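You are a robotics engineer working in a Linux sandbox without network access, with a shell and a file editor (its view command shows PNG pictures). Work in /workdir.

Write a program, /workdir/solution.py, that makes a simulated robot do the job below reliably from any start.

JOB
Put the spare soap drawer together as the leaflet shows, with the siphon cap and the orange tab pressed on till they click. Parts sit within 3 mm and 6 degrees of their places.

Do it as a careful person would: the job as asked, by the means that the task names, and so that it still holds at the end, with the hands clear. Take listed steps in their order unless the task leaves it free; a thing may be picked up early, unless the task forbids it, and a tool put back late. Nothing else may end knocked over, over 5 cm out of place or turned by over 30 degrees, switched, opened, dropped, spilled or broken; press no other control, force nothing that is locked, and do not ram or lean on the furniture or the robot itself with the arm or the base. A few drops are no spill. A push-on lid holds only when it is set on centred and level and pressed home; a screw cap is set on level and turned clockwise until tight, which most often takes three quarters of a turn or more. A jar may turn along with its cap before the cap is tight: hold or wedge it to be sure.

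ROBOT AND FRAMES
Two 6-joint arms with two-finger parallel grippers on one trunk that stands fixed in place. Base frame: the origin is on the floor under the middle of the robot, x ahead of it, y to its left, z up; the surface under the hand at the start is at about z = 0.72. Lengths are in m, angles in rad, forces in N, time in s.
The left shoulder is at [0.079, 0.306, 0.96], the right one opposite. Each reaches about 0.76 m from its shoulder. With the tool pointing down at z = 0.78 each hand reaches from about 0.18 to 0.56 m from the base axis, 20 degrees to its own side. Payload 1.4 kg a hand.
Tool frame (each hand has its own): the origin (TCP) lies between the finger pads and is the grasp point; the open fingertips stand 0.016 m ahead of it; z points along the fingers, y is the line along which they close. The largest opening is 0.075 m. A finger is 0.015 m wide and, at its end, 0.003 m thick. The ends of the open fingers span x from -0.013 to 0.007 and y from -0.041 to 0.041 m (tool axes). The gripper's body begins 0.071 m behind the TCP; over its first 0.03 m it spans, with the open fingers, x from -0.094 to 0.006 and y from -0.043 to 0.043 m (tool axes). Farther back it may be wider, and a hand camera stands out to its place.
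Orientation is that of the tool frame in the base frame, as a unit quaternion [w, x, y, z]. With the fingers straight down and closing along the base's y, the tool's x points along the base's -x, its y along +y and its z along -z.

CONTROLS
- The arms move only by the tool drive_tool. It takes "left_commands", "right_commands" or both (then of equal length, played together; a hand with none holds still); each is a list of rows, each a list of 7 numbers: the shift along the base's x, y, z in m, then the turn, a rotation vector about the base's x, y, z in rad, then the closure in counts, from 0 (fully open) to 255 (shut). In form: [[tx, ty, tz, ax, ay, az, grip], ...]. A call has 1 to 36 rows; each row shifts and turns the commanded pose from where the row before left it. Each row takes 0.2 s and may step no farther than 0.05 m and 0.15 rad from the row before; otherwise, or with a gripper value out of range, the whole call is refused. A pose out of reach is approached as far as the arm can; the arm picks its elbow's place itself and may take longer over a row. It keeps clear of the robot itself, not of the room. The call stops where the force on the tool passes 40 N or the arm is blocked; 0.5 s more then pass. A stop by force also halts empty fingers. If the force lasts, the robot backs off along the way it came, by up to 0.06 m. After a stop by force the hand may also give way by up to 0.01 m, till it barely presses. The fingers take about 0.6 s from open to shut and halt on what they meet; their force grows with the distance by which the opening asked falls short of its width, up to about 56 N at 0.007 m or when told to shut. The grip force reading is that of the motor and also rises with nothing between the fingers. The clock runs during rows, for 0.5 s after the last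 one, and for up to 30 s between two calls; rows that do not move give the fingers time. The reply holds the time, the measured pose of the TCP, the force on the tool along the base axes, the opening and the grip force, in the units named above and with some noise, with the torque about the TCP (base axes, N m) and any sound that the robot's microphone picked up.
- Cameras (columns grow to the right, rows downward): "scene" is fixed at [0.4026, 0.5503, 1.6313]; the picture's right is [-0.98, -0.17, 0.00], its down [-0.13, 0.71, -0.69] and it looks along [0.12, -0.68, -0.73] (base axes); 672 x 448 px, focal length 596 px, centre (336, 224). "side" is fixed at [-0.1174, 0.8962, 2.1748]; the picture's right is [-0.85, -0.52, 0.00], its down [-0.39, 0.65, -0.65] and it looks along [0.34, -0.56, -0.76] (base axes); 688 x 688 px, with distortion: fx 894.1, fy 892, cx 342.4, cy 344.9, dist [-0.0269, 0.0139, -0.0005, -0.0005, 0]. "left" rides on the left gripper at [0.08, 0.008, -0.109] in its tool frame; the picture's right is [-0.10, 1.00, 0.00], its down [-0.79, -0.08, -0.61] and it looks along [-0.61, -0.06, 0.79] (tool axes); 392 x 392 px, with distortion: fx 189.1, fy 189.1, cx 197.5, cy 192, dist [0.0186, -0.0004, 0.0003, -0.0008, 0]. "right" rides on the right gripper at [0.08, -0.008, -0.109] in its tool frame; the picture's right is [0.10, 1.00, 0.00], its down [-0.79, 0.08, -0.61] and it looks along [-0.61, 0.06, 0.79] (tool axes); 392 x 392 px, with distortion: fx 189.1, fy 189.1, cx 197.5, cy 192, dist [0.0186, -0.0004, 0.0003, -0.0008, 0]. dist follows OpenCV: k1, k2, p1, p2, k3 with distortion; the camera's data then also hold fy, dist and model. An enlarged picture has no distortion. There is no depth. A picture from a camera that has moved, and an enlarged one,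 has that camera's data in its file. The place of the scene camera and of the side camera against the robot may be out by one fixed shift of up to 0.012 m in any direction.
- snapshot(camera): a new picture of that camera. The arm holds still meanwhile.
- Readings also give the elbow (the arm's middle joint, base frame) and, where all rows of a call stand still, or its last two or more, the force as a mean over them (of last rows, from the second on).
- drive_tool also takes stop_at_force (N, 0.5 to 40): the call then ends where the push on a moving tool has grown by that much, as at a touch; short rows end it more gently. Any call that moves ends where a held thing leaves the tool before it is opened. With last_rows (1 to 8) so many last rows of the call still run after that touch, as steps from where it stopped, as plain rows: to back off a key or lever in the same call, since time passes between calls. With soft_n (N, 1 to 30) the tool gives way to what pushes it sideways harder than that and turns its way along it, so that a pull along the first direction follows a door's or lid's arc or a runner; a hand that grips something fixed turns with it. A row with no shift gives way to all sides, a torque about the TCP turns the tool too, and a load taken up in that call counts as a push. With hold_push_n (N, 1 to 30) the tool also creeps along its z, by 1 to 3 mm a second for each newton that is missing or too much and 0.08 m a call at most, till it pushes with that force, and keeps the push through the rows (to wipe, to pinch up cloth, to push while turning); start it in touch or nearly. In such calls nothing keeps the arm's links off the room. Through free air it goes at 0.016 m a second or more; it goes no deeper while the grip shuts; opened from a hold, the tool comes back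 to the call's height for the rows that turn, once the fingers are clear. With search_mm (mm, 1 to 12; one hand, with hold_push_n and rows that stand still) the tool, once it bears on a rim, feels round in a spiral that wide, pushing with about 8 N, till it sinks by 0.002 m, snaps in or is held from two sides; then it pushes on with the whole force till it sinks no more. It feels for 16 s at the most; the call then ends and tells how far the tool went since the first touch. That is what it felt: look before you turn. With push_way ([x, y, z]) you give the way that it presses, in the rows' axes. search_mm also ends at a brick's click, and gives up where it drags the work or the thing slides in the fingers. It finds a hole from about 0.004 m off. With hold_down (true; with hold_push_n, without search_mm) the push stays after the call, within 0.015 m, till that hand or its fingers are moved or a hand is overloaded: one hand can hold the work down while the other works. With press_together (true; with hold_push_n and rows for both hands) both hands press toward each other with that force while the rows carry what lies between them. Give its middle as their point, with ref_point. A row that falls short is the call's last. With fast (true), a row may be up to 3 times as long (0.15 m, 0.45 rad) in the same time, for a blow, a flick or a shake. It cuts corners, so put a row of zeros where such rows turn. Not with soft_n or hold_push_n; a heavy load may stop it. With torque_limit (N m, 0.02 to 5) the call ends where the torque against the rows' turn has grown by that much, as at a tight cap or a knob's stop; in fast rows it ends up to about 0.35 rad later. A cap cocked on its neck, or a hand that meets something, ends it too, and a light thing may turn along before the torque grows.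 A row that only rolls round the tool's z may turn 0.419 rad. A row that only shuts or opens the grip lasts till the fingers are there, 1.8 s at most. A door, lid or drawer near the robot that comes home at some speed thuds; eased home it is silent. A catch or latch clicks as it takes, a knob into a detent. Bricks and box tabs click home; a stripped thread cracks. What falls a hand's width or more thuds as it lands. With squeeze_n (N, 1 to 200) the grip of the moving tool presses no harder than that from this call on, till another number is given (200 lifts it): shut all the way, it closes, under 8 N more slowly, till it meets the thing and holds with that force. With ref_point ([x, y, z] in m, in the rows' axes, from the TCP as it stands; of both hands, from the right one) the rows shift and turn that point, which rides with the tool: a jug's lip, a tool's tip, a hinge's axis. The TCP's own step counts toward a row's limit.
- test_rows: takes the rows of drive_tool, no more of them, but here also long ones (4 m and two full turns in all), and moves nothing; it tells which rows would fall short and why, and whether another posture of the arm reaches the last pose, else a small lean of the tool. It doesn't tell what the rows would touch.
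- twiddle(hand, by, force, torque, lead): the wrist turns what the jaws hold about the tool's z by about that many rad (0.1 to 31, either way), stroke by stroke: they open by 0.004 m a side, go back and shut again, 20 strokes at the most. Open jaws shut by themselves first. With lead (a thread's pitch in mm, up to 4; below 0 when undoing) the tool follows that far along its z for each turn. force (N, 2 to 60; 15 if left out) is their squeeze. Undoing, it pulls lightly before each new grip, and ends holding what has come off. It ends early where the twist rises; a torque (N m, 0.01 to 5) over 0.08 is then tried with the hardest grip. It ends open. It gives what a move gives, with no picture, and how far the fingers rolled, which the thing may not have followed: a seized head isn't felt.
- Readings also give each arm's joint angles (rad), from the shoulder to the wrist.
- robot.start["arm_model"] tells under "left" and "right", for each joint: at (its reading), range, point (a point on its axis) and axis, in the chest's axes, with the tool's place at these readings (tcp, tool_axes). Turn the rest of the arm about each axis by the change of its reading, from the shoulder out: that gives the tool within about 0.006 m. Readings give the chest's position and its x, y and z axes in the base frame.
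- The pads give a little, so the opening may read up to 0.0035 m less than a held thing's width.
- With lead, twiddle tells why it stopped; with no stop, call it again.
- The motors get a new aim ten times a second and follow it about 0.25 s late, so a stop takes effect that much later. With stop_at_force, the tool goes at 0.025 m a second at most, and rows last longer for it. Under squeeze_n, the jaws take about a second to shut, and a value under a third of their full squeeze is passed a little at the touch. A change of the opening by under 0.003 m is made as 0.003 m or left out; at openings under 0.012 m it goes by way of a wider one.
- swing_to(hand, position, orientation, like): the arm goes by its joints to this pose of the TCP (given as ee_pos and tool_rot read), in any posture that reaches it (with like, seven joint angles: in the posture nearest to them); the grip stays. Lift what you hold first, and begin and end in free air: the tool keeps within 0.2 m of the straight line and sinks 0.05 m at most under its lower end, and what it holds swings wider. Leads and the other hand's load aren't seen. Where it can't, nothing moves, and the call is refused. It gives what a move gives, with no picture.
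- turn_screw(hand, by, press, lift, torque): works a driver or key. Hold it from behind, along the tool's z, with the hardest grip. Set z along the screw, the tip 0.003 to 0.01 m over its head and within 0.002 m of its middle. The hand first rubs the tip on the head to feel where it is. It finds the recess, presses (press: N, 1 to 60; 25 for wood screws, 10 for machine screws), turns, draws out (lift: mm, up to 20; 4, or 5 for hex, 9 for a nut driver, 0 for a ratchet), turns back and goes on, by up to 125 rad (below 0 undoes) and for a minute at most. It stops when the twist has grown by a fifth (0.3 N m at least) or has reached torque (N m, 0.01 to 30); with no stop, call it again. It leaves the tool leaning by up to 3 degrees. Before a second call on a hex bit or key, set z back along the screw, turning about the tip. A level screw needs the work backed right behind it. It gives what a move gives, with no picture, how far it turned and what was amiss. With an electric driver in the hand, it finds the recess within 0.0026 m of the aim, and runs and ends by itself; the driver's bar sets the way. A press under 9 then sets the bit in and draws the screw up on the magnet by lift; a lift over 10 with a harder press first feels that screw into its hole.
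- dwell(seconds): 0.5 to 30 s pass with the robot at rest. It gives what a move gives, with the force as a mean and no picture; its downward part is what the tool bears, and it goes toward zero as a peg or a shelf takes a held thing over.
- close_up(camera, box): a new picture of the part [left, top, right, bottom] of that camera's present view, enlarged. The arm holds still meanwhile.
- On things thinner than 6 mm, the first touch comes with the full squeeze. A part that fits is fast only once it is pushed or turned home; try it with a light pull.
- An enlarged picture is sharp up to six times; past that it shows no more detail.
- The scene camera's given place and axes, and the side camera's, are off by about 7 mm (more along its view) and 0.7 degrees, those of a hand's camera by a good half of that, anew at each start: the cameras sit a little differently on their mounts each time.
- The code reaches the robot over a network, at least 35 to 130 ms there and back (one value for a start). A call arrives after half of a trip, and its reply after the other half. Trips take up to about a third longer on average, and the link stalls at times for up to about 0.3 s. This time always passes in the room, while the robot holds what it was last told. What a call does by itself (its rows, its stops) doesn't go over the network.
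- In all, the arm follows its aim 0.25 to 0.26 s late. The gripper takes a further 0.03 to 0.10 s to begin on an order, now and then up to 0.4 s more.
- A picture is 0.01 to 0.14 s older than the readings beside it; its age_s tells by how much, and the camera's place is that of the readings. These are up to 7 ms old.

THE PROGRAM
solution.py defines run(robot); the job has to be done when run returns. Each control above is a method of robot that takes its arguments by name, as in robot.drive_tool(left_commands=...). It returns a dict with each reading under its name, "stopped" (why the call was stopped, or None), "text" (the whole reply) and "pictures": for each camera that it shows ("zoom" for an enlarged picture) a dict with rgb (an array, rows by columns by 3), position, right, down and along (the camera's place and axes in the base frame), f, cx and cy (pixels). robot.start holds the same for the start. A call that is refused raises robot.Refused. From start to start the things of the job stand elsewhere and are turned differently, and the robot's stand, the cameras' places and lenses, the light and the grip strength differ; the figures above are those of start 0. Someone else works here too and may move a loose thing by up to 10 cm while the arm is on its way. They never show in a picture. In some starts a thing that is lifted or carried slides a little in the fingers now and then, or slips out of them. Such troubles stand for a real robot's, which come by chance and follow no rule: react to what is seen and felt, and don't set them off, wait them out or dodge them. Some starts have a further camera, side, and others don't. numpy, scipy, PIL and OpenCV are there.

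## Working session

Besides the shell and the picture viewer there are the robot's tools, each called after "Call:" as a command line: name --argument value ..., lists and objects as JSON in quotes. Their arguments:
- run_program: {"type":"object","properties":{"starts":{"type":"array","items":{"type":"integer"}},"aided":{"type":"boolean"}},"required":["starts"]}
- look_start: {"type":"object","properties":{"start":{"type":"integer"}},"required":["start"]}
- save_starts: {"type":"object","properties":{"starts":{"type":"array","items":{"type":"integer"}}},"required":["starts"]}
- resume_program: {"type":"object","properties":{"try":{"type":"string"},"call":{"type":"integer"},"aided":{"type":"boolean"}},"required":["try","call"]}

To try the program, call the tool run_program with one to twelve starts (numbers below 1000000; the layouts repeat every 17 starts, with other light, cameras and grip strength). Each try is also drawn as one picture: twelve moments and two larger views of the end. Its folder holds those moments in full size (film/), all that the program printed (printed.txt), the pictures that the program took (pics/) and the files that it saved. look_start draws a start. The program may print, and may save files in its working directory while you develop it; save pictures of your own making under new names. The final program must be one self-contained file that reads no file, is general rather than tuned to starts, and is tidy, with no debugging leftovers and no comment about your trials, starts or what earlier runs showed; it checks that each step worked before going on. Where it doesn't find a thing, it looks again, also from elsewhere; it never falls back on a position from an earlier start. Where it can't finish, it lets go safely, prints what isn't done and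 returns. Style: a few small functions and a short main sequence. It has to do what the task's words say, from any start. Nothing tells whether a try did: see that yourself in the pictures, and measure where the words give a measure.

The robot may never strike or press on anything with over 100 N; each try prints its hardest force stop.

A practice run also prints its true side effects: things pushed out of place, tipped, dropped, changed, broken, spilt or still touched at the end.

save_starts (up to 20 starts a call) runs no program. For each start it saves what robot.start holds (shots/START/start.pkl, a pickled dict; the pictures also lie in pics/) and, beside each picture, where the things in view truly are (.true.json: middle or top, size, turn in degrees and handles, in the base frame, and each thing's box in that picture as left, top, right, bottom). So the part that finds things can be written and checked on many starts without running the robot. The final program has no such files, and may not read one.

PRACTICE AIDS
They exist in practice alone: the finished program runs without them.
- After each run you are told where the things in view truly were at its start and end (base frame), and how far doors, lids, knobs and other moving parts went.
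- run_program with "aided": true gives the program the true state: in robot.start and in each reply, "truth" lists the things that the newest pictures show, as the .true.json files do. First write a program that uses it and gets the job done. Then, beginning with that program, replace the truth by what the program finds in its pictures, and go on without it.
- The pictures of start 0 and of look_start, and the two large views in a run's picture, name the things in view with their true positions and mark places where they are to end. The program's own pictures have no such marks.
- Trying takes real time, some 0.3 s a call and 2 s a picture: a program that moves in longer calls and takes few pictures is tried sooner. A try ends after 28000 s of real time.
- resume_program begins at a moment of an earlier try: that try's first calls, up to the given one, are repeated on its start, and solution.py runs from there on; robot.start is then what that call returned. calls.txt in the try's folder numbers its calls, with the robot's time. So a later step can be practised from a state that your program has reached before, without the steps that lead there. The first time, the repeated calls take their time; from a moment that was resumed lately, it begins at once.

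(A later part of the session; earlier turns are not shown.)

```bash
cd /workdir && cat src/6_world.py src/7_find.py
```

```text
# ---------------------------------------------------------------- the work place

TABLE, BOARD = box(-700, 700, -265, 400, -150, -9), block(840, 340, -9, 0, y=-60)
WALL = box(550, 700, -750, 400, 0, 900)
LEAFLET = [box(-330, 330, 135 + 10 * step, 400, 0, 34 * (step + 1)) for step in range(8)]
ANY_LOOSE_PART = box(-460, 500, -270, 135, 0, 68)
TRUNK = [box(-300, 150, -450, 450, 0, 860), box(-300, 90, -110, 110, 0, 1600)]


class Terrain:
    """A height map of everything that the hands have to stay above."""

    CORNER, CELLS = np.array([-700, -750]), (1100, 1400)

    def __init__(self, groups):
        self.heights, self.grown = np.full(self.CELLS, -150, np.float32), {}
        for solids, pose in groups:
            for solid in solids:
                self.raise_to(moved(pose, solid.corners))

    def raise_to(self, corners):
        cells = np.round(corners[:, :2] - self.CORNER).astype(np.int32)
        low, high = cells.min(0).clip(0), cells.max(0).clip(0) + 1
        patch = self.heights[low[1]:high[1], low[0]:high[0]]
        if patch.size:
            mask = cv2.fillConvexPoly(np.zeros(patch.shape, np.uint8), cv2.convexHull(cells - low), 1) > 0
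            patch[mask] = np.maximum(patch[mask], corners[:, 2].max())

    def under(self, points, margin):
        """The greatest height within a margin round each point."""
        if margin not in self.grown:
            form = cv2.getStructuringElement(cv2.MORPH_ELLIPSE if margin < 9 else cv2.MORPH_RECT, (2 * margin + 1,) * 2)
            self.grown[margin] = cv2.dilate(self.heights, form)
        cells = (points[..., :2] - self.CORNER + 0.5).astype(int).clip(0, np.array(self.CELLS[::-1]) - 1)
        return self.grown[margin][cells[..., 1], cells[..., 0]]

    def clearance(self, poses, points, margin=20):
        """For each pose, how far the lowest of the points stays above the terrain."""
        chunks = (moved(poses[k:k + 500], points) for k in range(0, len(poses) + 1, 500))
        return np.concatenate([(spots[..., 2] - self.under(spots, margin)).min(-1) for spots in chunks])

    def hides(self, point, eyes):
        sights = point + np.multiply.outer(np.arange(6, 120, 4), unit(eyes - point))
        return (sights[..., 2] < self.under(sights, 1)).any(0)

    def tightness(self, poses, points, slack):
        """A cost for how near the points come to the terrain, from above and from the side."""
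        room = self.clearance(poses, points, 0)
        costs = np.where(room > 1.2 - slack, 3 / room.clip(1.2, 8) ** 1.5, np.inf)
        near = np.flatnonzero(costs < np.inf)
        for margin, cost in ((7, 0.5), (3, 2), (2, 2), (1, 2)):
            near = near[self.clearance(poses[near], points, margin) < -slack]
            costs[near] += cost
        return costs


class Cell:
    """The robot with its cameras, the poses of loose things, and those of fitted parts on the drawer body."""

    def __init__(self, robot):
        self.robot, self.rng = robot, np.random.default_rng(0)
        self.arms = [Arm(robot, name) for name in ("left", "right")]
        self.cameras = {name: reported_pose(picture) for name, picture in robot.start["pictures"].items()
                        if name in ("scene", "side")}
        self.origin, self.poses = np.eye(4), {}
        self.done, self.known_heading, self.failed_grasps = {}, set(), []

    def things(self, *without):
        fitted = {part: self.poses[BODY] @ pose for part, pose in self.done.items() if BODY in self.poses}
        parts = [(part.shape, pose) for part, pose in {**self.poses, **fitted}.items() if part not in without]
        return [(FIXTURES, np.eye(4))] + parts

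    def terrain(self, *without, extra=()):
        things = [(shape.solids, pose) for shape, pose in self.things(*without)]
        room = [TABLE, BOARD, WALL, *LEAFLET, *extra]
        return Terrain([(room, np.eye(4)), (TRUNK, self.origin)] + things)

    def airspace(self):
        """A terrain for long moves, which holds wherever the loose parts may be."""
        return self.terrain(extra=[ANY_LOOSE_PART])

    def goal(self, part):
        return self.poses[BODY] @ self.done.get(part.base, np.eye(4)) @ part.place

    def clicks(self):
        return sum(arm.clicks for arm in self.arms)

    def camera_pose(self, camera):
        return self.cameras[camera] if camera in self.cameras else self.arms[camera == "right"].camera()

    def view(self, camera, picture):
        loads = [(arm.part.shape, arm.tool() @ arm.held) for arm in self.arms if arm.part]
        links = [link for arm in self.arms for link in arm.links()]
        return View(picture, self.camera_pose(camera), self.things() + loads + links)

    def shoot(self, camera, focus=None):
        """A new picture, enlarged round the points in `focus` if there are any."""
        if focus is None:
            reply = self.robot.snapshot(camera=camera)
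        else:
            whole = View(self.robot.start["pictures"][camera], self.camera_pose(camera))
            pixels = whole.project(focus).clip(0, whole.size)
            half = whole.size / 2 * (np.ptp(pixels, axis=0) / whole.size).max().clip(1 / 6, 1)
            middle = ((pixels.min(0) + pixels.max(0)) / 2).clip(half, whole.size - half)
            corners = np.r_[middle - half, middle + half].round().astype(int).tolist()
            reply = self.robot.close_up(camera=camera, box=corners)
        picture = reply["pictures"][camera if focus is None else "zoom"]
        if camera not in self.cameras:
            self.arms[camera == "right"].catch_up(picture)
        return picture

    def look(self, camera, focus=None):
        return self.view(camera, self.shoot(camera, focus))

    def sees(self, camera, shape, pose):
        """The share of the shape that nothing known hides from the camera."""
        return share_seen(self.view(camera, self.robot.start["pictures"][camera]), shape, pose)

    def travel(self, arm, pose):
        """Parks the other arm; takes the tool straight up and over everything, to above the pose."""
        self.park(self.arms[arm.side > 0])
        self.cross(arm, pose)

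    def park(self, arm):
        if abs(arm.joints - PARKED).max() > 0.15:
            self.cross(arm, arm.tool(PARKED))

    def cross(self, arm, pose):
        terrain, hull = self.airspace(), arm.hull()
        start = lifted(arm, terrain, hull, arm.tool())
        if start[2, 3] > arm.tool()[2, 3] + 5:
            arm.glide(start, 12)
        path = eased(arm.joints, arm.solve(lifted(arm, terrain, hull, pose)).clip(LOW, HIGH))
        leans = np.arange(0, 0.6, 0.03)
        room = terrain.clearance(arm.tool(path[:, None] - np.outer(leans, SHOULDER)).reshape(-1, 4, 4), hull)
        needed = leans[room.reshape(len(path), -1).clip(None, 25).argmax(1)]
        arch = (needed - 0.03 * abs(np.subtract.outer(*[np.arange(len(path))] * 2))).max(1)
        high = path - np.outer(arch, SHOULDER)
        arm.follow(eased(arm.joints, high[0]), high, eased(high[-1], path[-1], 0.04))


def lifted(arm, terrain, hull, tool):
    """The pose raised till the hull is above the terrain, as far as the arm can do that."""
    steps = shift(z=np.arange(0, 130, 5.0)) @ tool
    steps = steps[:1 + np.cumprod(arm.room(steps[1:]) > 0.02).sum()]
    return steps[terrain.clearance(steps, hull).clip(None, 10).argmax()]


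def share_seen(view, shape, pose):
    return view.clear(moved(pose, shape.outline(moved(inv(pose), view.pose[:3, 3]), 3)[0]), shape).mean()


def surround(shape, pose, margin):
    """Corners of a box round the shape, with a margin."""
    low, high = shape.corners.min(0) - margin, shape.corners.max(0) + margin
    return moved(pose, box(*np.c_[low, high].ravel()).corners)


# ---------------------------------------------------------------- getting one's bearings

FREE = (20, 20, 20, 0.1, 0.1, 0.3)


def find_body(cell):
    """Makes the drawer body the world frame and ties the fixed cameras to it."""
    found = None
    for camera in cell.cameras:
        view = View(cell.shoot(camera), cell.cameras[camera])
        spots = [found] if found is not None else [shift(x, y, BOARD_TOP) @ turn(Z, -90 * DEG)
                                                   for x in (520, 680) for y in (-240, -80, 80, 240)]
        guesses = [spot @ turn(Z, angle) for spot in spots for angle in np.arange(-32, 33, 4) * DEG]
        rough = search(BODY.shape, guesses, [view], 100, FREE)
        close = View(cell.shoot(camera, surround(BODY.shape, rough.pose, 15)), cell.cameras[camera])
        seen = refine(BODY.shape, rough.pose, [close], FREE)
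        if seen.score > 0.55:
            found = seen.pose if found is None else found
        cell.cameras[camera] = inv(seen.pose) @ cell.cameras[camera] if seen.score > 0.55 else None
    if found is None:
        raise Trouble("the drawer body is not to be seen")
    cell.cameras = {camera: pose for camera, pose in cell.cameras.items() if pose is not None}
    cell.origin = inv(shift(*found[:2, 3], BOARD_TOP) @ turn(Z, np.arctan2(found[1, 0], found[0, 0])))
    cell.poses[BODY] = np.eye(4)
    for arm in cell.arms:
        arm.stand_at(cell.origin)


def viewpoints(cell, arm, point, distances):
    """Tool poses from which the hand camera has the point in its free upper half, sight lines and costs."""
    heading, lean, roll, distance = cell.rng.uniform(
        [-np.pi, 0, -np.pi, distances[0]], [np.pi, 62 * DEG, np.pi, distances[1]], (12000, 4)).T
    sights = shift(*point) @ turn(Z, heading) @ turn(X, np.pi - lean) @ turn(Z, roll) @ shift(z=-distance)
    tools = sights @ turn(X, -22 * DEG) @ inv(arm.mount)
    costs = arm.strain(tools)
    good = np.flatnonzero(costs < 0.6)
    good = good[cell.airspace().clearance(tools[good], arm.hull()) > 35]
    return tools[good], sights[good, :3, 2], costs[good]


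def calibrate_mount(cell, arm):
    """Finds how the camera sits on the hand from where its fingers show."""
    shape = fingers(round(arm.opening))
    view = View(cell.shoot(arm.name, surround(shape, arm.tool() @ shift(z=10), -5)), arm.mount)
    guesses = along_sight(view, shape, np.eye(4), range(-18, 19, 2))
    seen = search(shape, guesses, [view], 12, (8, 8, 8, 0.01, 0.01, 0.01), tries=8)
    if seen.score > 0.66:
        arm.mount = inv(seen.pose) @ arm.mount
    return seen.score > 0.66


def take_bearings(cell, arm):
    """Corrects the arm's kinematics by how the drawer body lies in a picture from its hand."""
    pose = cell.poses[BODY]
    view = cell.look(arm.name, surround(BODY.shape, pose, 25 if arm.sightings else 50))
    guesses = along_sight(view, BODY.shape, pose, range(-30, 31, 10), range(-8, 9, 2))
    seen = search(BODY.shape, guesses, [view], 70, FREE, way="round", tries=5)
    if seen.score > 0.7 and seen.count > 300:
        arm.learn(pose @ inv(seen.pose) @ arm.tool())


def calibrate(cell, arm):
    """Looks at the drawer body from postures as unlike as possible."""
    visited, mounted = [np.array([0, 0, 3, 0, 0, 0])], False
    for _ in range(12):
        tools, sights, costs = viewpoints(cell, arm, BODY.shape.middle, (280, 400))
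        joints = arm.solve(tools)
        novelty = norm((joints[:, None] - visited) * [3, 2, 1.5, 1.5, 1.5, 0.7], axis=2).min(1)
        best = np.argmin(costs + 3 * sights[:, 2] - novelty * (1 if arm.sightings else 0.2))
        visited.append(joints[best])
        cell.travel(arm, tools[best])
        mounted = mounted or calibrate_mount(cell, arm)
        if mounted:
            take_bearings(cell, arm)
        if len(arm.sightings) >= 5:
            return
    raise Trouble(f"the {arm.name} hand's camera does not make out the drawer body")
# ---------------------------------------------------------------- finding the parts

RESTING, AS_SEEN = (10, 10, 2, 0.03, 0.03, 0.2), (10, 10, 5, 0.04, 0.04, 0.2)
SEARCH_ORDER = [BODY, GRID, GATE, CAP, CUP, TAB, PANEL, SIEVE]
TILES = [shift(x, y) for x in range(-390, 480, 130) for y in (-200, -70, 60)]
LOOKOUTS = [(x, y, 20) for y in (-130, 30) for x in (-280, 280, -140, 140)] + [(0, -170, 20)]
BOARD_EDGES = shift([0, -420, 0, 420], [110, 0, -230, 0]) @ turn(Z, np.arange(4) * np.pi / 2)
EVERY_WAY = np.array([turn(Z, heading * DEG) @ turn(X, tilt * DEG) @ turn(Z, roll) for tilt in range(0, 181, 20)
                      for roll in np.linspace(0, 2 * np.pi, 1 + int(17 * np.sin(tilt * DEG)), False)
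                      for heading in range(0, 360, 15)])
GOOD_SCORE = 0.64


def has_colour(view, part, pose, radius):
    inner = (part.shape.points[::20] + part.shape.middle) / 2
    middle = moved(pose, part.shape.middle)
    reach = int(radius * view.zoom_at(middle)) + 1
    return (view.shows(middle, -reach)[0]
            and windows(view, part.colour, 0, view.project(moved(pose, inner)), reach).max() > 0.45)


def rough_poses(part, views, rests):
    """Likely poses of a part anywhere on the board, best first."""
    headings = turn(Z, np.arange(0, 2 * np.pi, min(0.26, 12 / part.shape.size)))
    if part not in (BODY, PANEL) and not part.tipped(rests[-1]):
        headings = headings[:len(headings) // 2 + 1]
    trials = [slide(view, part.shape, tile @ lie, 70, "level", part.colour) for view in views for tile in TILES
              for rest in rests if has_colour(view, part, tile @ rest, 70) for lie in headings @ rest]
    return [pose for _, pose in ranked(trials)]


def distinct(part, poses, count, spacing, likeness=0.9):
    """The first few poses that differ in place or in which way is up."""
    found = []
    for pose in poses:
        if all(norm(moved(pose - other, part.shape.middle)) > spacing or pose[2, :3] @ other[2, :3] < likeness
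               for other in found):
            found.append(pose)
        if len(found) == count:
            break
    return found


def overhanging(part, pose):
    """How the part would lie if it had tipped over an edge of the board, or off it."""
    for rim in BOARD_EDGES:
        beyond = moved(inv(rim) @ pose, part.shape.corners)[:, 1]
        if beyond.min() > 0:
            yield shift(z=-9) @ pose
        elif beyond.max() > 15:
            yield rim @ turn(X, -np.arcsin(9 / beyond.max())) @ inv(rim) @ pose


def close_views(cell, part, pose, cameras, margin=18):
    """Close-ups of a pose from those of the cameras that see it, the best view first."""
    shares = {camera: cell.sees(camera, part.shape, pose) for camera in cameras}
    return [cell.look(camera, surround(part.shape, pose, margin))
            for camera in sorted(shares, key=shares.get, reverse=True) if shares[camera] > 0.25]


def examine(part, pose, views, radius=10, spread=RESTING):
    """The part's best fit near a pose, either way round."""
    if not views:
        return Fit(pose, 0.0, 0)
    angles = np.arange(-2, 3) * 6 / part.shape.size
    flips = (0, np.pi)[:1 + (part.turns != 2 or part.tipped(pose))]
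    return max((search(part.shape, [spun(part.shape, pose, flip + angle) for angle in angles], views, radius, spread)
                for flip in flips), key=evidence)


def examine_tumbled(cell, part, pose, views):
    """The best fit of a part that shows about where this pose would, lying any way on whatever is there."""
    shape, terrain, fits = part.shape, cell.terrain(), [Fit(pose, 0.0, 0)]
    middle = moved(pose, shape.middle)
    for view in views:
        coarse = view.scaled(min(1.2, 70 / shape.size) / view.zoom_at(middle))
        trials = ranked(slide(coarse, shape, lie, 30, "round", part.colour)
                        for lie in shift(*middle) @ EVERY_WAY @ shift(*-shape.middle))
        for _, trial in trials[:12]:
            fall = np.array(along_sight(view, shape, trial, range(-140, 30, 2)))
            landing = fall[np.argmax(terrain.clearance(fall, shape.points[::3], 0) < 0)]
            fits += [fit(shape, start, views, 4, (5, 5, 4, 0.2, 0.2, 0.2)) for start in (landing, trial)]
    return refine(shape, max(fits, key=evidence).pose, views, AS_SEEN)


def spot(cell, part, cameras):
    """Searches whole pictures of these cameras and checks each likely place in close-ups."""
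    best, whole = Fit(None, 0.0, 0), [cell.look(camera) for camera in cameras]
    taken = Terrain([(shape.solids, pose) for shape, pose in cell.things() if shape is not FIXTURES])
    for rests in (part.rests[:1], part.rests[1:]):
        poses = rough_poses(part, whole, rests)
        free = (pose for pose in poses if np.mean(taken.under(moved(pose, part.shape.points), 0) > 0) < 0.15)
        for pose in distinct(part, free, 3 + len(rests), 15):
            views = close_views(cell, part, pose, {*cameras, *cell.cameras})
            best = max(best, *(examine(part, lie, views) for lie in [pose, *overhanging(part, pose)]), key=evidence)
            if best.score > 0.7 and best.count > 40:
                return best.pose
    for pose in distinct(part, poses, 3, 40, -2):
        views = [cell.look(camera, surround(part.shape, pose, 50)) for camera in cameras]
        seen = examine_tumbled(cell, part, pose, views)
        if seen.score > 0.7 and evidence(seen) > max(evidence(best), 0.4 * part.shape.size):
            return seen.pose
    return best.pose if best.score > GOOD_SCORE and best.count > 40 else None


def peer_at(cell, point, distances, liking=lambda sights: 2 * sights[:, 2], part=None):
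    """Brings the better hand's camera to where it has a free view of a point, and gives that arm."""
    options, terrain = [], cell.terrain(part)
    for arm in cell.arms:
        tools, sights, costs = viewpoints(cell, arm, point, distances)
        costs = costs + liking(sights) + 9 * terrain.hides(point, point - sights)
        options += [(cost, arm, tool) for cost, tool in zip(costs, tools)]
    if not options:
        raise Trouble("no hand gets a view there")
    _, arm, tool = min(options, key=lambda option: option[0])
    cell.travel(arm, tool)
    return arm


def find(cell, part):
    """Looks for a part with the fixed cameras and, failing that, from the hands."""
    cell.poses.pop(part, None)
    cell.known_heading.discard(part)
    for arm in cell.arms:
        cell.park(arm)
    pose = spot(cell, part, list(cell.cameras))
    for point in LOOKOUTS:
        if pose is None:
            pose = spot(cell, part, [peer_at(cell, point, (230, 400)).name])
    if pose is None:
        raise Trouble(f"the {part.name} is not to be found")
    cell.poses[part] = pose


def heading_vote(part, pose, view):
    """How much better the part suits the view as it is thought to be than turned round; None if it is not there."""
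    seen = examine(part, pose, [view], 15, AS_SEEN)
    if seen.score > GOOD_SCORE:
        alike = headed_like(part, seen.pose, pose)
        return crispness(view, part.shape, alike) - crispness(view, part.shape, spun(part.shape, alike, np.pi))


def check_heading(cell, part):
    """Looks at a part, if need be from close by and at the cap end on, until it is plain which way round it is."""
    pose, cameras, belief, tried = cell.poses[part], cell.cameras, 0, np.zeros((0, 3))
    middle = moved(pose, part.shape.middle)

    def liking(sights):
        return 2 * (sights @ tried.T > 0.97).sum(1) - 4 * abs(sights @ pose[:3, 2])
    for _ in range(6):
        votes = [heading_vote(part, pose, view) for view in close_views(cell, part, pose, cameras)]
        if votes and not any(votes):
            del cell.poses[part]
            raise Trouble(f"the {part.name} is not where it was")
        belief += sum(filter(None, votes))
        if abs(belief) > 2.5:
            cell.poses[part] = spun(part.shape, pose, np.pi * (belief < 0))
            return cell.known_heading.add(part)
        arm = peer_at(cell, middle, (170, 330), liking, part)
        cameras, tried = [arm.name], np.vstack([tried, unit(middle - arm.camera()[:3, 3])])
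    raise Trouble(f"it is not plain which way round the {part.name} is")


def headed_like(part, pose, model):
    """The pose, turned half round if it is then more like the model."""
    return spun(part.shape, pose, np.pi * (norm(gap(pose, model)[3:]) > np.pi / 2))


def audit(cell):
    """Finds each loose part that is not known or no longer where it was; tells whether there was any."""
    views = [cell.look(camera) for camera in cell.cameras]
    loose = [part for part in SEARCH_ORDER if part not in [*cell.done, *(arm.part for arm in cell.arms)]]
    lost = [part for part in loose if part not in cell.poses or has_left(cell, part, views)]
    for part in lost:
        cell.poses.pop(part, None)
    for part in lost:
        find(cell, part)
    return bool(lost)


def has_left(cell, part, views):
    """Whether the part has left its spot; if it has barely shifted, its pose is brought up to date."""
    pose = cell.poses[part]
    views = [view for view in views if share_seen(view, part.shape, pose) > min(0.7, 70 / part.shape.size)]
    if not views or fit(part.shape, pose, views, 1.5, (1, 1, 1, 0.01, 0.01, 0.03)).score > GOOD_SCORE:
        return False
    seen = examine(part, pose, close_views(cell, part, pose, cell.cameras))
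    cell.poses[part] = headed_like(part, seen.pose, pose)
    return seen.score < GOOD_SCORE or norm(gap(pose, cell.poses[part]) * [1, 1, 1, 30, 30, 30]) > 6
```

```bash
cd /workdir && cat src/1_geometry.py src/4_parts.py; cat dev/debug.py dev/quiet.py dev/only.py build.sh dev/ed.py
```

```text
"""Puts the spare soap drawer together: gate, sieve, cup, siphon cap, grid, tab, front panel.

Lengths are in mm and poses are 4x4 matrices. The world frame is that of the drawer body
as first seen: origin under its middle, x to its right, y towards its back, z up.
"""
from collections import namedtuple
from contextlib import suppress
from dataclasses import dataclass
from functools import lru_cache

import cv2
import numpy as np
from numpy.lib.stride_tricks import sliding_window_view
from numpy.linalg import inv, norm
from scipy.optimize import least_squares
from scipy.spatial.transform import Rotation

X, Y, Z = AXES = np.eye(3)
DEG = np.pi / 180
BOARD_TOP = 729.0


class Trouble(Exception):
    """A step did not work out."""


# ---------------------------------------------------------------- poses

def shift(x=0.0, y=0.0, z=0.0):
    place = np.stack(np.broadcast_arrays(x, y, z), -1)
    pose = np.tile(np.eye(4), place.shape[:-1] + (1, 1))
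    pose[..., :3, 3] = place
    return pose


def turn(axis, angle):
    pose = np.tile(np.eye(4), np.shape(angle) + (1, 1))
    vectors = np.reshape(angle, (-1, 1)) * axis
    pose[..., :3, :3] = Rotation.from_rotvec(vectors).as_matrix().reshape(np.shape(angle) + (3, 3))
    return pose


def moved(pose, points):
    """Points given in a frame, seen from outside it; a stack of poses gives a stack of results."""
    result = np.atleast_2d(points) @ np.swapaxes(pose[..., :3, :3], -1, -2) + pose[..., None, :3, 3]
    return result if np.ndim(points) > 1 else result[..., 0, :]


def nudged(pose, twist):
    """The pose shifted by twist[:3] and turned about its own origin by twist[3:]."""
    result = shift(*(pose[:3, 3] + twist[:3]))
    result[:3, :3] = Rotation.from_rotvec(twist[3:]).as_matrix() @ pose[:3, :3]
    return result


def gap(start, end):
    """The twist that nudges start onto end."""
    rotation = Rotation.from_matrix(end[..., :3, :3] @ np.swapaxes(start[..., :3, :3], -1, -2))
    return np.concatenate([end[..., :3, 3] - start[..., :3, 3], rotation.as_rotvec()], -1)


def frame(place, right, down, along):
    u, _, v = np.linalg.svd(np.transpose([right, down, along]))
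    pose = shift(*place)
    pose[:3, :3] = u @ v
    return pose


def unit(vectors):
    return vectors / (norm(vectors, axis=-1, keepdims=True) + 1e-12)
# ---------------------------------------------------------------- the parts

TOOL_DOWN = frame((0, 0, 0), -Y, -X, -Z)
PADS = shift(z=9.0)
PAD = np.array([(x, 0, z) for x in (-4.5, -1.5, 1.5, 4.5) for z in np.arange(-7.5, 14, 3)])
Grasps = namedtuple("Grasps", "poses widths costs")


def grasps_on(axis, *bounds):
    """Tool poses that close along an axis on the box x0, x1, y0, y1, z0, z1; small pad areas cost more."""
    low, high = np.reshape(bounds, (3, 2)).T
    spots = [[(a + b) / 2] if closing else np.linspace(a, b, min(7, int((b - a) / 2) + 1))
             for a, b, closing in zip(low, high, axis)]
    x, y, z, tilt, flip = (g.ravel() for g in np.meshgrid(*spots, np.arange(0, 360, 3) * DEG, (0, np.pi)))
    level = frame((0, 0, 0), np.roll(axis, 2), axis, np.roll(axis, 1))
    poses = shift(x, y, z) @ level @ turn(Y, tilt) @ turn(Z, flip) @ inv(PADS)
    pad = moved(poses, PAD)
    area = ((pad > low) & (pad < high)).all(2).sum(1)
    return Grasps(poses[area >= 4], np.full((area >= 4).sum(), (high - low) @ axis), 12 / area[area >= 4])


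def some(grasps, chosen):
    return Grasps(*(field[chosen] for field in grasps))


def lying(shape, axis, degrees):
    """The shape tipped about a level axis, lying at the origin."""
    tipped = turn(axis, degrees * DEG)
    return shift(*-moved(tipped, shape.middle)[:2], -moved(tipped, shape.corners)[:, 2].min()) @ tipped


@dataclass(eq=False)
class Part:
    name: str
    shape: Shape
    colour: str
    place: np.ndarray               # its pose on the base, which is the drawer body unless given
    rise: float                     # it starts to enter this far above its place
    fall: float                     # and may slide this much of the way by itself
    grips: list                     # arguments for grasps_on
    rests: list                     # arguments for lying, the usual way first
    rescue_grips: tuple = ()        # further grips for when it has tipped over
    turns: int = 2                  # how many headings are alike
    weight: float = 0.5
    apron: float = 0.0              # how far it hangs down beside the body before it enters
    base: "Part" = None
    clicks: bool = False

    def __post_init__(self):
        self.symmetries = turn(Z, np.arange(self.turns) * 2 * np.pi / self.turns)
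        self.rests = np.array([lying(self.shape, *rest) for rest in self.rests])
        self.levers = np.r_[1, 1, 1, 20, 20, 0.4 * np.ptp(self.shape.corners[:, :2], axis=0).max()]

    def tipped(self, pose):
        return bool(pose[2, :3] @ self.rests[0][2, :3] < 0.9)


FIXTURES = Shape([block(24, 70, 0, 19, x=-220, y=-170), block(120, 8, 0, 9, x=-290, y=-68),
                  block(120, 8, 0, 9, x=-290, y=-92), rod(3, 0, 12, 180, -170)])
BODY = Part("drawer body", Shape(body_solids()), "plain", np.eye(4), rise=0, fall=0, turns=1,
            grips=[(X, x, x + 3, -68, -35, 34, 49) for x in (-80, -21.75, 77)], rests=[(X, 0)], weight=1.0)
GATE = Part("gate", Shape(gate_solids()), "blue", shift(-49.5, 20, 3.8), rise=46, fall=27,
            grips=[(X, -13, 13, -5, 5, 48, 60), (Y, -12, 12, -6, 6, 48, 60)], rests=[(X, 0), (X, 84)])
SIEVE = Part("sieve", Shape(sieve_solids()), "plain", shift(56, 66.5, 3.8), rise=46, fall=39,
             grips=[(X, -12, 12, -5, 5, 51, 62), (Y, -11, 11, -6, 6, 51, 62), (X, -20.4, 20.4, -24, 24, 30, 43)],
             rests=[(X, 0), (X, 90), (Y, 90), (X, 135)],
             rescue_grips=[(X, -20.4, 20.4, -22, 22, 5, 42), (Y, -18, 18, -24.9, 24.9, 5, 42)])
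CUP = Part("cup", Shape(cup_solids()), "teal", shift(6.5, -29.5, 3.8), rise=46, fall=27, turns=1,
           grips=[(X, -24.4, 24.4, -42, 42, 42, 56)],
           rests=[(X, 0), (Y, 90), (Y, -90), (X, 90), (X, -90), (X, 180)],
           rescue_grips=[(X, -24.4, 24.4, -42, 42, 4, 54), (Z, -24, 24, -45, 45, 0, 56)])
CAP = Part("cap", Shape(cap_solids()), "blue", shift(0, 16, 8.7), rise=27, fall=18, turns=24,
           grips=[(X, -8, 8, -3, 3, 21, 39), (Z, -5, 5, -4, 5, 0, 41)], rests=[(X, 90), (X, 0)],
           base=CUP, clicks=True)
GRID = Part("grid", Shape(grid_solids()), "blue", shift(0, 0, 50.6), rise=5.4, fall=0,
            grips=[(X, -6, 6, -15, 15, 9, 21), (Y, -5, 5, -16, 16, 9, 21)], rests=[(X, 0), (Y, 180), (Y, 146)],
            base=CUP)
TAB = Part("tab", Shape(tab_solids()), "orange", shift(6.5, 62, 50), rise=8, fall=3,
           grips=[(X, -14, 14, -18, 18, 1, 13), (Y, -13, 13, -19, 19, 1, 13)],
           rests=[(X, 0), (X, 180), (X, 90), (Y, 90)], clicks=True)
PANEL = Part("panel", Shape(panel_solids()), "plain", shift(0, -95.6, 1.5), rise=21.5, fall=6, turns=1,
             grips=[(Y, -60, 60, -14, 0, 54, 66)], rests=[(X, 0), (X, 90), (X, -67)],
             rescue_grips=[(Z, -45, 45, 2, 19.6, 48.5, 53.7)], weight=1.5, apron=27)
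PARTS = [GATE, SIEVE, CUP, CAP, GRID, TAB, PANEL]
import pickle as _pk, time as _tm, sys as _sys, traceback as _tb
np.set_printoptions(precision=2,suppress=True,linewidth=190)
_N=[0];_G={};_T={}
def _gam(i): return (255*(i/255.)**.7).astype(np.uint8)
def _draw(v,sh,T,text,im=None):
    im=_gam(v.picture['rgb']).copy() if im is None else im;v=View(v.picture,v.pose,v.screens)
    for u in v.project(moved(T,seen_edges(v,sh,T)[0]))-.5: cv2.circle(im,(int(u[0]*16),int(u[1]*16)),10,(255,0,0),-1,cv2.LINE_AA,4)
    cv2.putText(im,text,(4,14),0,.45,(255,255,0),1);return im
def _name(sh): return next((p.name for p in PARTS if p.shape is sh),'body' if sh is BODY.shape else 'fingers')
def _g(a,b): return np.round(gap(a,b)*np.repeat([1,1/DEG],3),1)
def _log(*a): print('[%d]'%_G.get('calls',0),*a)
def _wrapfit(fname):
    f=globals()[fname]
    def w(shape,pose,views,*a,**k):
        top=not _G.get('in');_G['in']=True
        try: r=f(shape,pose,views,*a,**k)
        finally:
            if top: _G['in']=False
        if top:
            _N[0]+=1;p0=pose[0] if fname=='search' else pose;who=_sys._getframe(1).f_code.co_name;who=_sys._getframe(2).f_code.co_name if who[0]=='<' else who
            _log('#%d'%_N[0],who,fname,_name(shape),'%.2f'%r.score,r.count,_g(p0,r.pose))
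            ims=[_draw(v,shape,r.pose,'%d %s %s %.2f'%(_N[0],who,_name(shape),r.score)) for v in views]
            if ims:
                h=max(i.shape[0] for i in ims);cv2.imwrite('f%03d.jpg'%_N[0],np.hstack([np.pad(i,((0,h-i.shape[0]),(0,0),(0,0))) for i in ims])[...,::-1],[1,90])
        return r
    globals()[fname]=w
_wrapfit('fit');_wrapfit('search');_wrapfit('refine')
def _trace(owner,name,show=None):
    f=getattr(owner,name) if owner else globals()[name]
    def w(*a,**k):
        try: r=f(*a,**k)
        except Trouble as e: _log(name,'TROUBLE',e);raise
        _log(name,show(r,*a) if show else '');return r
    setattr(owner,name,w) if owner else globals().__setitem__(name,w)
class _Robot:
    def __init__(s,r): 
        s.r=r;s.start=r.start;s.Refused=r.Refused
        for t in r.start.get('truth') or []: _G.setdefault('truth',{})[t['name'].split()[-1]]=t
    def __getattr__(s,n):
        def call(**k):
            if _tm.time()-_G['t0']>_G.get('cap',5000): raise RuntimeError('time cap')
            _G['calls']=_G.get('calls',0)+1;t=_tm.time();r=getattr(s.r,n)(**k);_T.setdefault(n[:5]+k.get('camera','')[:2],[]).append(_tm.time()-t)
            for t in r.get('truth') or []: _G.setdefault('truth',{})[t['name'].split()[-1]]=t
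            if n=='drive_tool':
                odd=[l for l in r['text'].split('\n') if not l.startswith(('clock','left_','right_','chest','left joints','right joints','stops so far'))]
                if odd: _log('TEXT',str(odd).replace('hand out of reach, approached as far as the arm can','OOR'))
            return r
        return call
def _vs(cell,part,pose):
    t=_G.get('truth',{}).get(part.name.split()[-1]);b=_G.get('truth',{}).get('body')
    mid=moved(pose,part.shape.middle);yaw=np.arctan2(*(pose[1::-1,2] if part is CAP else pose[1::-1,0]))/DEG
    if not t or not b: return mid,round(yaw,1)
    B=shift(*1000*np.array(b['centre'][:2]),729)@turn(Z,b['yaw']*DEG)
    return mid,'err',mid-moved(inv(B),1000*np.array(t['centre'])),round((yaw-t['yaw']+b['yaw']+90)%360-90,1)
_learn=Arm.learn
def _l(s,tool):
    before=s.tool();_learn(s,tool);_log('learn',s.name,_g(before,tool))
Arm.learn=_l
_run=run
def run(robot):
    t=_G['t0']=_tm.time()
    import builtins;P=builtins.print;f=open('log.txt','w')
    def p(*a):
        P(*a,file=f);f.flush()
        if not str(a[0]).startswith('[') and not _G.get('quiet'): P(*a)
    globals()['print']=p
    try: _run(_Robot(robot))
    except Exception: print('time cap' if 'time cap' in _tb.format_exc() else _tb.format_exc()[-900:])
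    finally:
        print('real %.0f s, cpu %.0f, %d calls'%(_tm.time()-t,_tm.process_time(),_G.get('calls',0)));_pk.dump(_F,open('follow.pkl','wb'));_pk.dump(_S,open('states.pkl','wb'))
def _top(name,show=None):
    f=globals()[name]
    def w(*a,**k):
        _log('>>',name,*[x.name for x in a if isinstance(x,(Part,Arm))])
        r=f(*a,**k)
        if show: _log('<<',name,*show(r,*a))
        return r
    globals()[name]=w
def _tilt(T): return round(float(np.arccos(np.clip(-T[2,2],-1,1))/DEG))
_top('plan_step',lambda r,c,p:(r.arm.name,'tilt',_tilt(c.poses[p]@r.grasp),'w',r.width,'cost %.1f'%r.cost,None if r.spot is None else r.spot[:3,3],'q',r.arm.solve(c.poses[p]@r.grasp)))
_top('find',lambda r,c,p:(p.name,*_vs(c,p,c.poses[p])))
for _n in('take','drag','set_down','seat','press','check_heading','let_go'): _top(_n)
_top('check_seat',lambda r,c,a,p:(p.name,'MISFIT',np.round(misfit(c,p)*np.repeat([1,1/DEG],3),1)))
def _save(items,who,score):
    _N[0]+=1;ims=[]
    for v,things in items:
        im=None
        for sh,T in things: im=_draw(v,sh,T,'%d %s %.2f'%(_N[0],who,score),im)
        ims.append(im)
    h=max(i.shape[0] for i in ims);cv2.imwrite('f%03d.jpg'%_N[0],np.hstack([np.pad(i,((0,h-i.shape[0]),(0,0),(0,0))) for i in ims])[...,::-1],[1,90]);return _N[0]
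_ad=adjust
def adjust(sightings,centre,tw,*a):
    r=_ad(sightings,centre,tw,*a)
    if not _G.get('in'): _G.setdefault('adj',[]).append((r,sightings,centre))
    return r
def _best(who):
    A=_G.pop('adj')
    if not A: return ('hidden',)
    r,S,C=max(A,key=lambda a:evidence(a[0]));V={}
    for s in S: V.setdefault(id(s.view),(s.view,[]))[1].append((s.shape,twisted(C,s.signs@r.pose)@s.pose))
    return 'f%d'%_save(V.values(),who,r.score),'/'.join('%.2f'%a[0].score for a in A[:3]),'%.2f'%r.score,np.round(r.pose*np.repeat([1,1/DEG],3),1).ravel()
_ml=measure_load
def measure_load(cell,arm):
    _G['adj']=[]
    try: return _ml(cell,arm)
    finally: _log('HELD',*_best('held'),'open %.1f'%arm.opening)
_lo=locate
def locate(cell,arm,shape,held,cu):
    _G['adj']=[];_dump('loc',cell,arm=arm.name,held=held)
    try: r=_lo(cell,arm,shape,held,cu)
    finally: _log('LOC',*_best('loc'))
    p=arm.part
    if p:
        tw=gap(shift(z=p.rise)@cell.goal(p)@p.symmetries,arm.tool()@r)*np.repeat([1,1/DEG],3);_log('LOAD',p.name,'vs entry',np.round(tw[norm(tw[:,3:],axis=1).argmin()],1))
    return r
def _state(cell):
    nm=lambda p:p and p.name
    return dict(cameras=dict(cell.cameras),origin=cell.origin,poses={p.name:T for p,T in cell.poses.items()},done={p.name:T for p,T in cell.done.items()},known=[p.name for p in cell.known_heading],
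        arms=[dict({k:v for k,v in vars(a).items() if k!='robot'},part=nm(a.part),sightings=list(a.sightings)) for a in cell.arms])
_S=[]
def _dump(kind,cell,**k): _S.append(dict(k,kind=kind,call=_G.get('calls',0),state=_state(cell)))
_adv=advance
def advance(cell,part):
    _dump('adv',cell,part=part.name);_log('ADV',part.name,'t=%d'%(_tm.time()-_G['t0']));return _adv(cell,part)
_ins=install
def install(cell,part):
    if part.name in _G.get('only',part.name) and part not in cell.done: _ins(cell,part)
_ci=Cell.__init__
def _c(s,r): _G['cell']=s;_ci(s,r)
Cell.__init__=_c
def _arm(name,show):
    f=getattr(Arm,name)
    def w(s,*a,**k):
        n=_G.get('calls',0);T=s.tool();r=f(s,*a,**k);_log(' ',name,'calls',_G.get('calls',0)-n,*show(s,T,*a,**k));return r
    setattr(Arm,name,w)
_arm('glide',lambda s,T,pose,*a,**k:('by',_g(T,pose)[:3],'miss',_g(pose,s.tool())))
_arm('line_up',lambda s,T,t,sl,h,tol:('miss %.2f'%s.drop_miss(t,sl),'h %.1f'%(s.tool()[2,3]-s.tool(t)[2,3]),'q',s.joints))
_arm('sink_to',lambda s,T,h,tol:('by %.1f short %.1f'%(h-T[2,3],s.tool()[2,3]-h),))
_arm('bear',lambda s,T,f,*a,**k:(f,'moved',_g(T,s.tool())))
_arm('grip',lambda s,T,o,*a:(o,'->%.1f'%s.opening))

_F=[];_fo=Arm.follow
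def _f(s,*st,free=True):
    path=np.vstack([s.joints,*st]);rec=dict(arm=s.name,path=path,free=free,band=s.friction(path[-1])[1],sag=s.friction(path[-1])[0],aim=s.aim,part=s.part and s.part.name,who=_sys._getframe(1).f_code.co_name,call=_G.get('calls',0))
    _fo(s,*st,free=free);_F.append(dict(rec,q=s.joints))
Arm.follow=_f
_pl=Arm.play
def _p(s,*a,**k):
    part=s.part
    try: _pl(s,*a,**k)
    except Trouble:
        if part and not s.part: _log('SLIP',part.name,(s.tool()@s.held)[:3,3])
        raise
Arm.play=_p
_cu=Arm.catch_up
def _cu2(s,pic):
    q=s.joints;d=gap(s.shoulder@forward(q)@camera_mount(s.side),reported_pose(pic))[:3];_cu(s,pic)
    if s.joints is not q: _log('CATCHUP',d,(s.joints-q)/DEG)
Arm.catch_up=_cu2
_G['quiet']=True
#!/bin/bash
cd /workdir; python3 - "$@" <<'P'
import glob,sys
fs=sorted(glob.glob('src/*.py'))+sys.argv[1:]
open('solution.py','w').write('\n\n'.join(open(f).read() for f in fs))
P
def sub(f,a,b,n=1):
    import glob
    f=f if '/' in f else glob.glob('/workdir/src/'+f+'*')[0]
    s=open(f).read();assert s.count(a)>=1,(f,a);assert n==0 or s.count(a)==1,('many',a);open(f,'w').write(s.replace(a,b))
def fn(f,name,new):
    """replace a top-level function or a method by name"""
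    import glob,re
    f=f if '/' in f else glob.glob('/workdir/src/'+f+'*')[0]
    L=open(f).read().split('\n');i=[k for k,l in enumerate(L) if re.match(r'\s*def '+name+r'\(',l)];assert len(i)==1,(name,i);i=i[0]
    ind=len(L[i])-len(L[i].lstrip());j=i+1
    while j<len(L) and (not L[j].strip() or len(L[j])-len(L[j].lstrip())>ind): j+=1
    while not L[j-1].strip(): j-=1
    L[i:j]=new.strip('\n').split('\n');open(f,'w').write('\n'.join(L))
```

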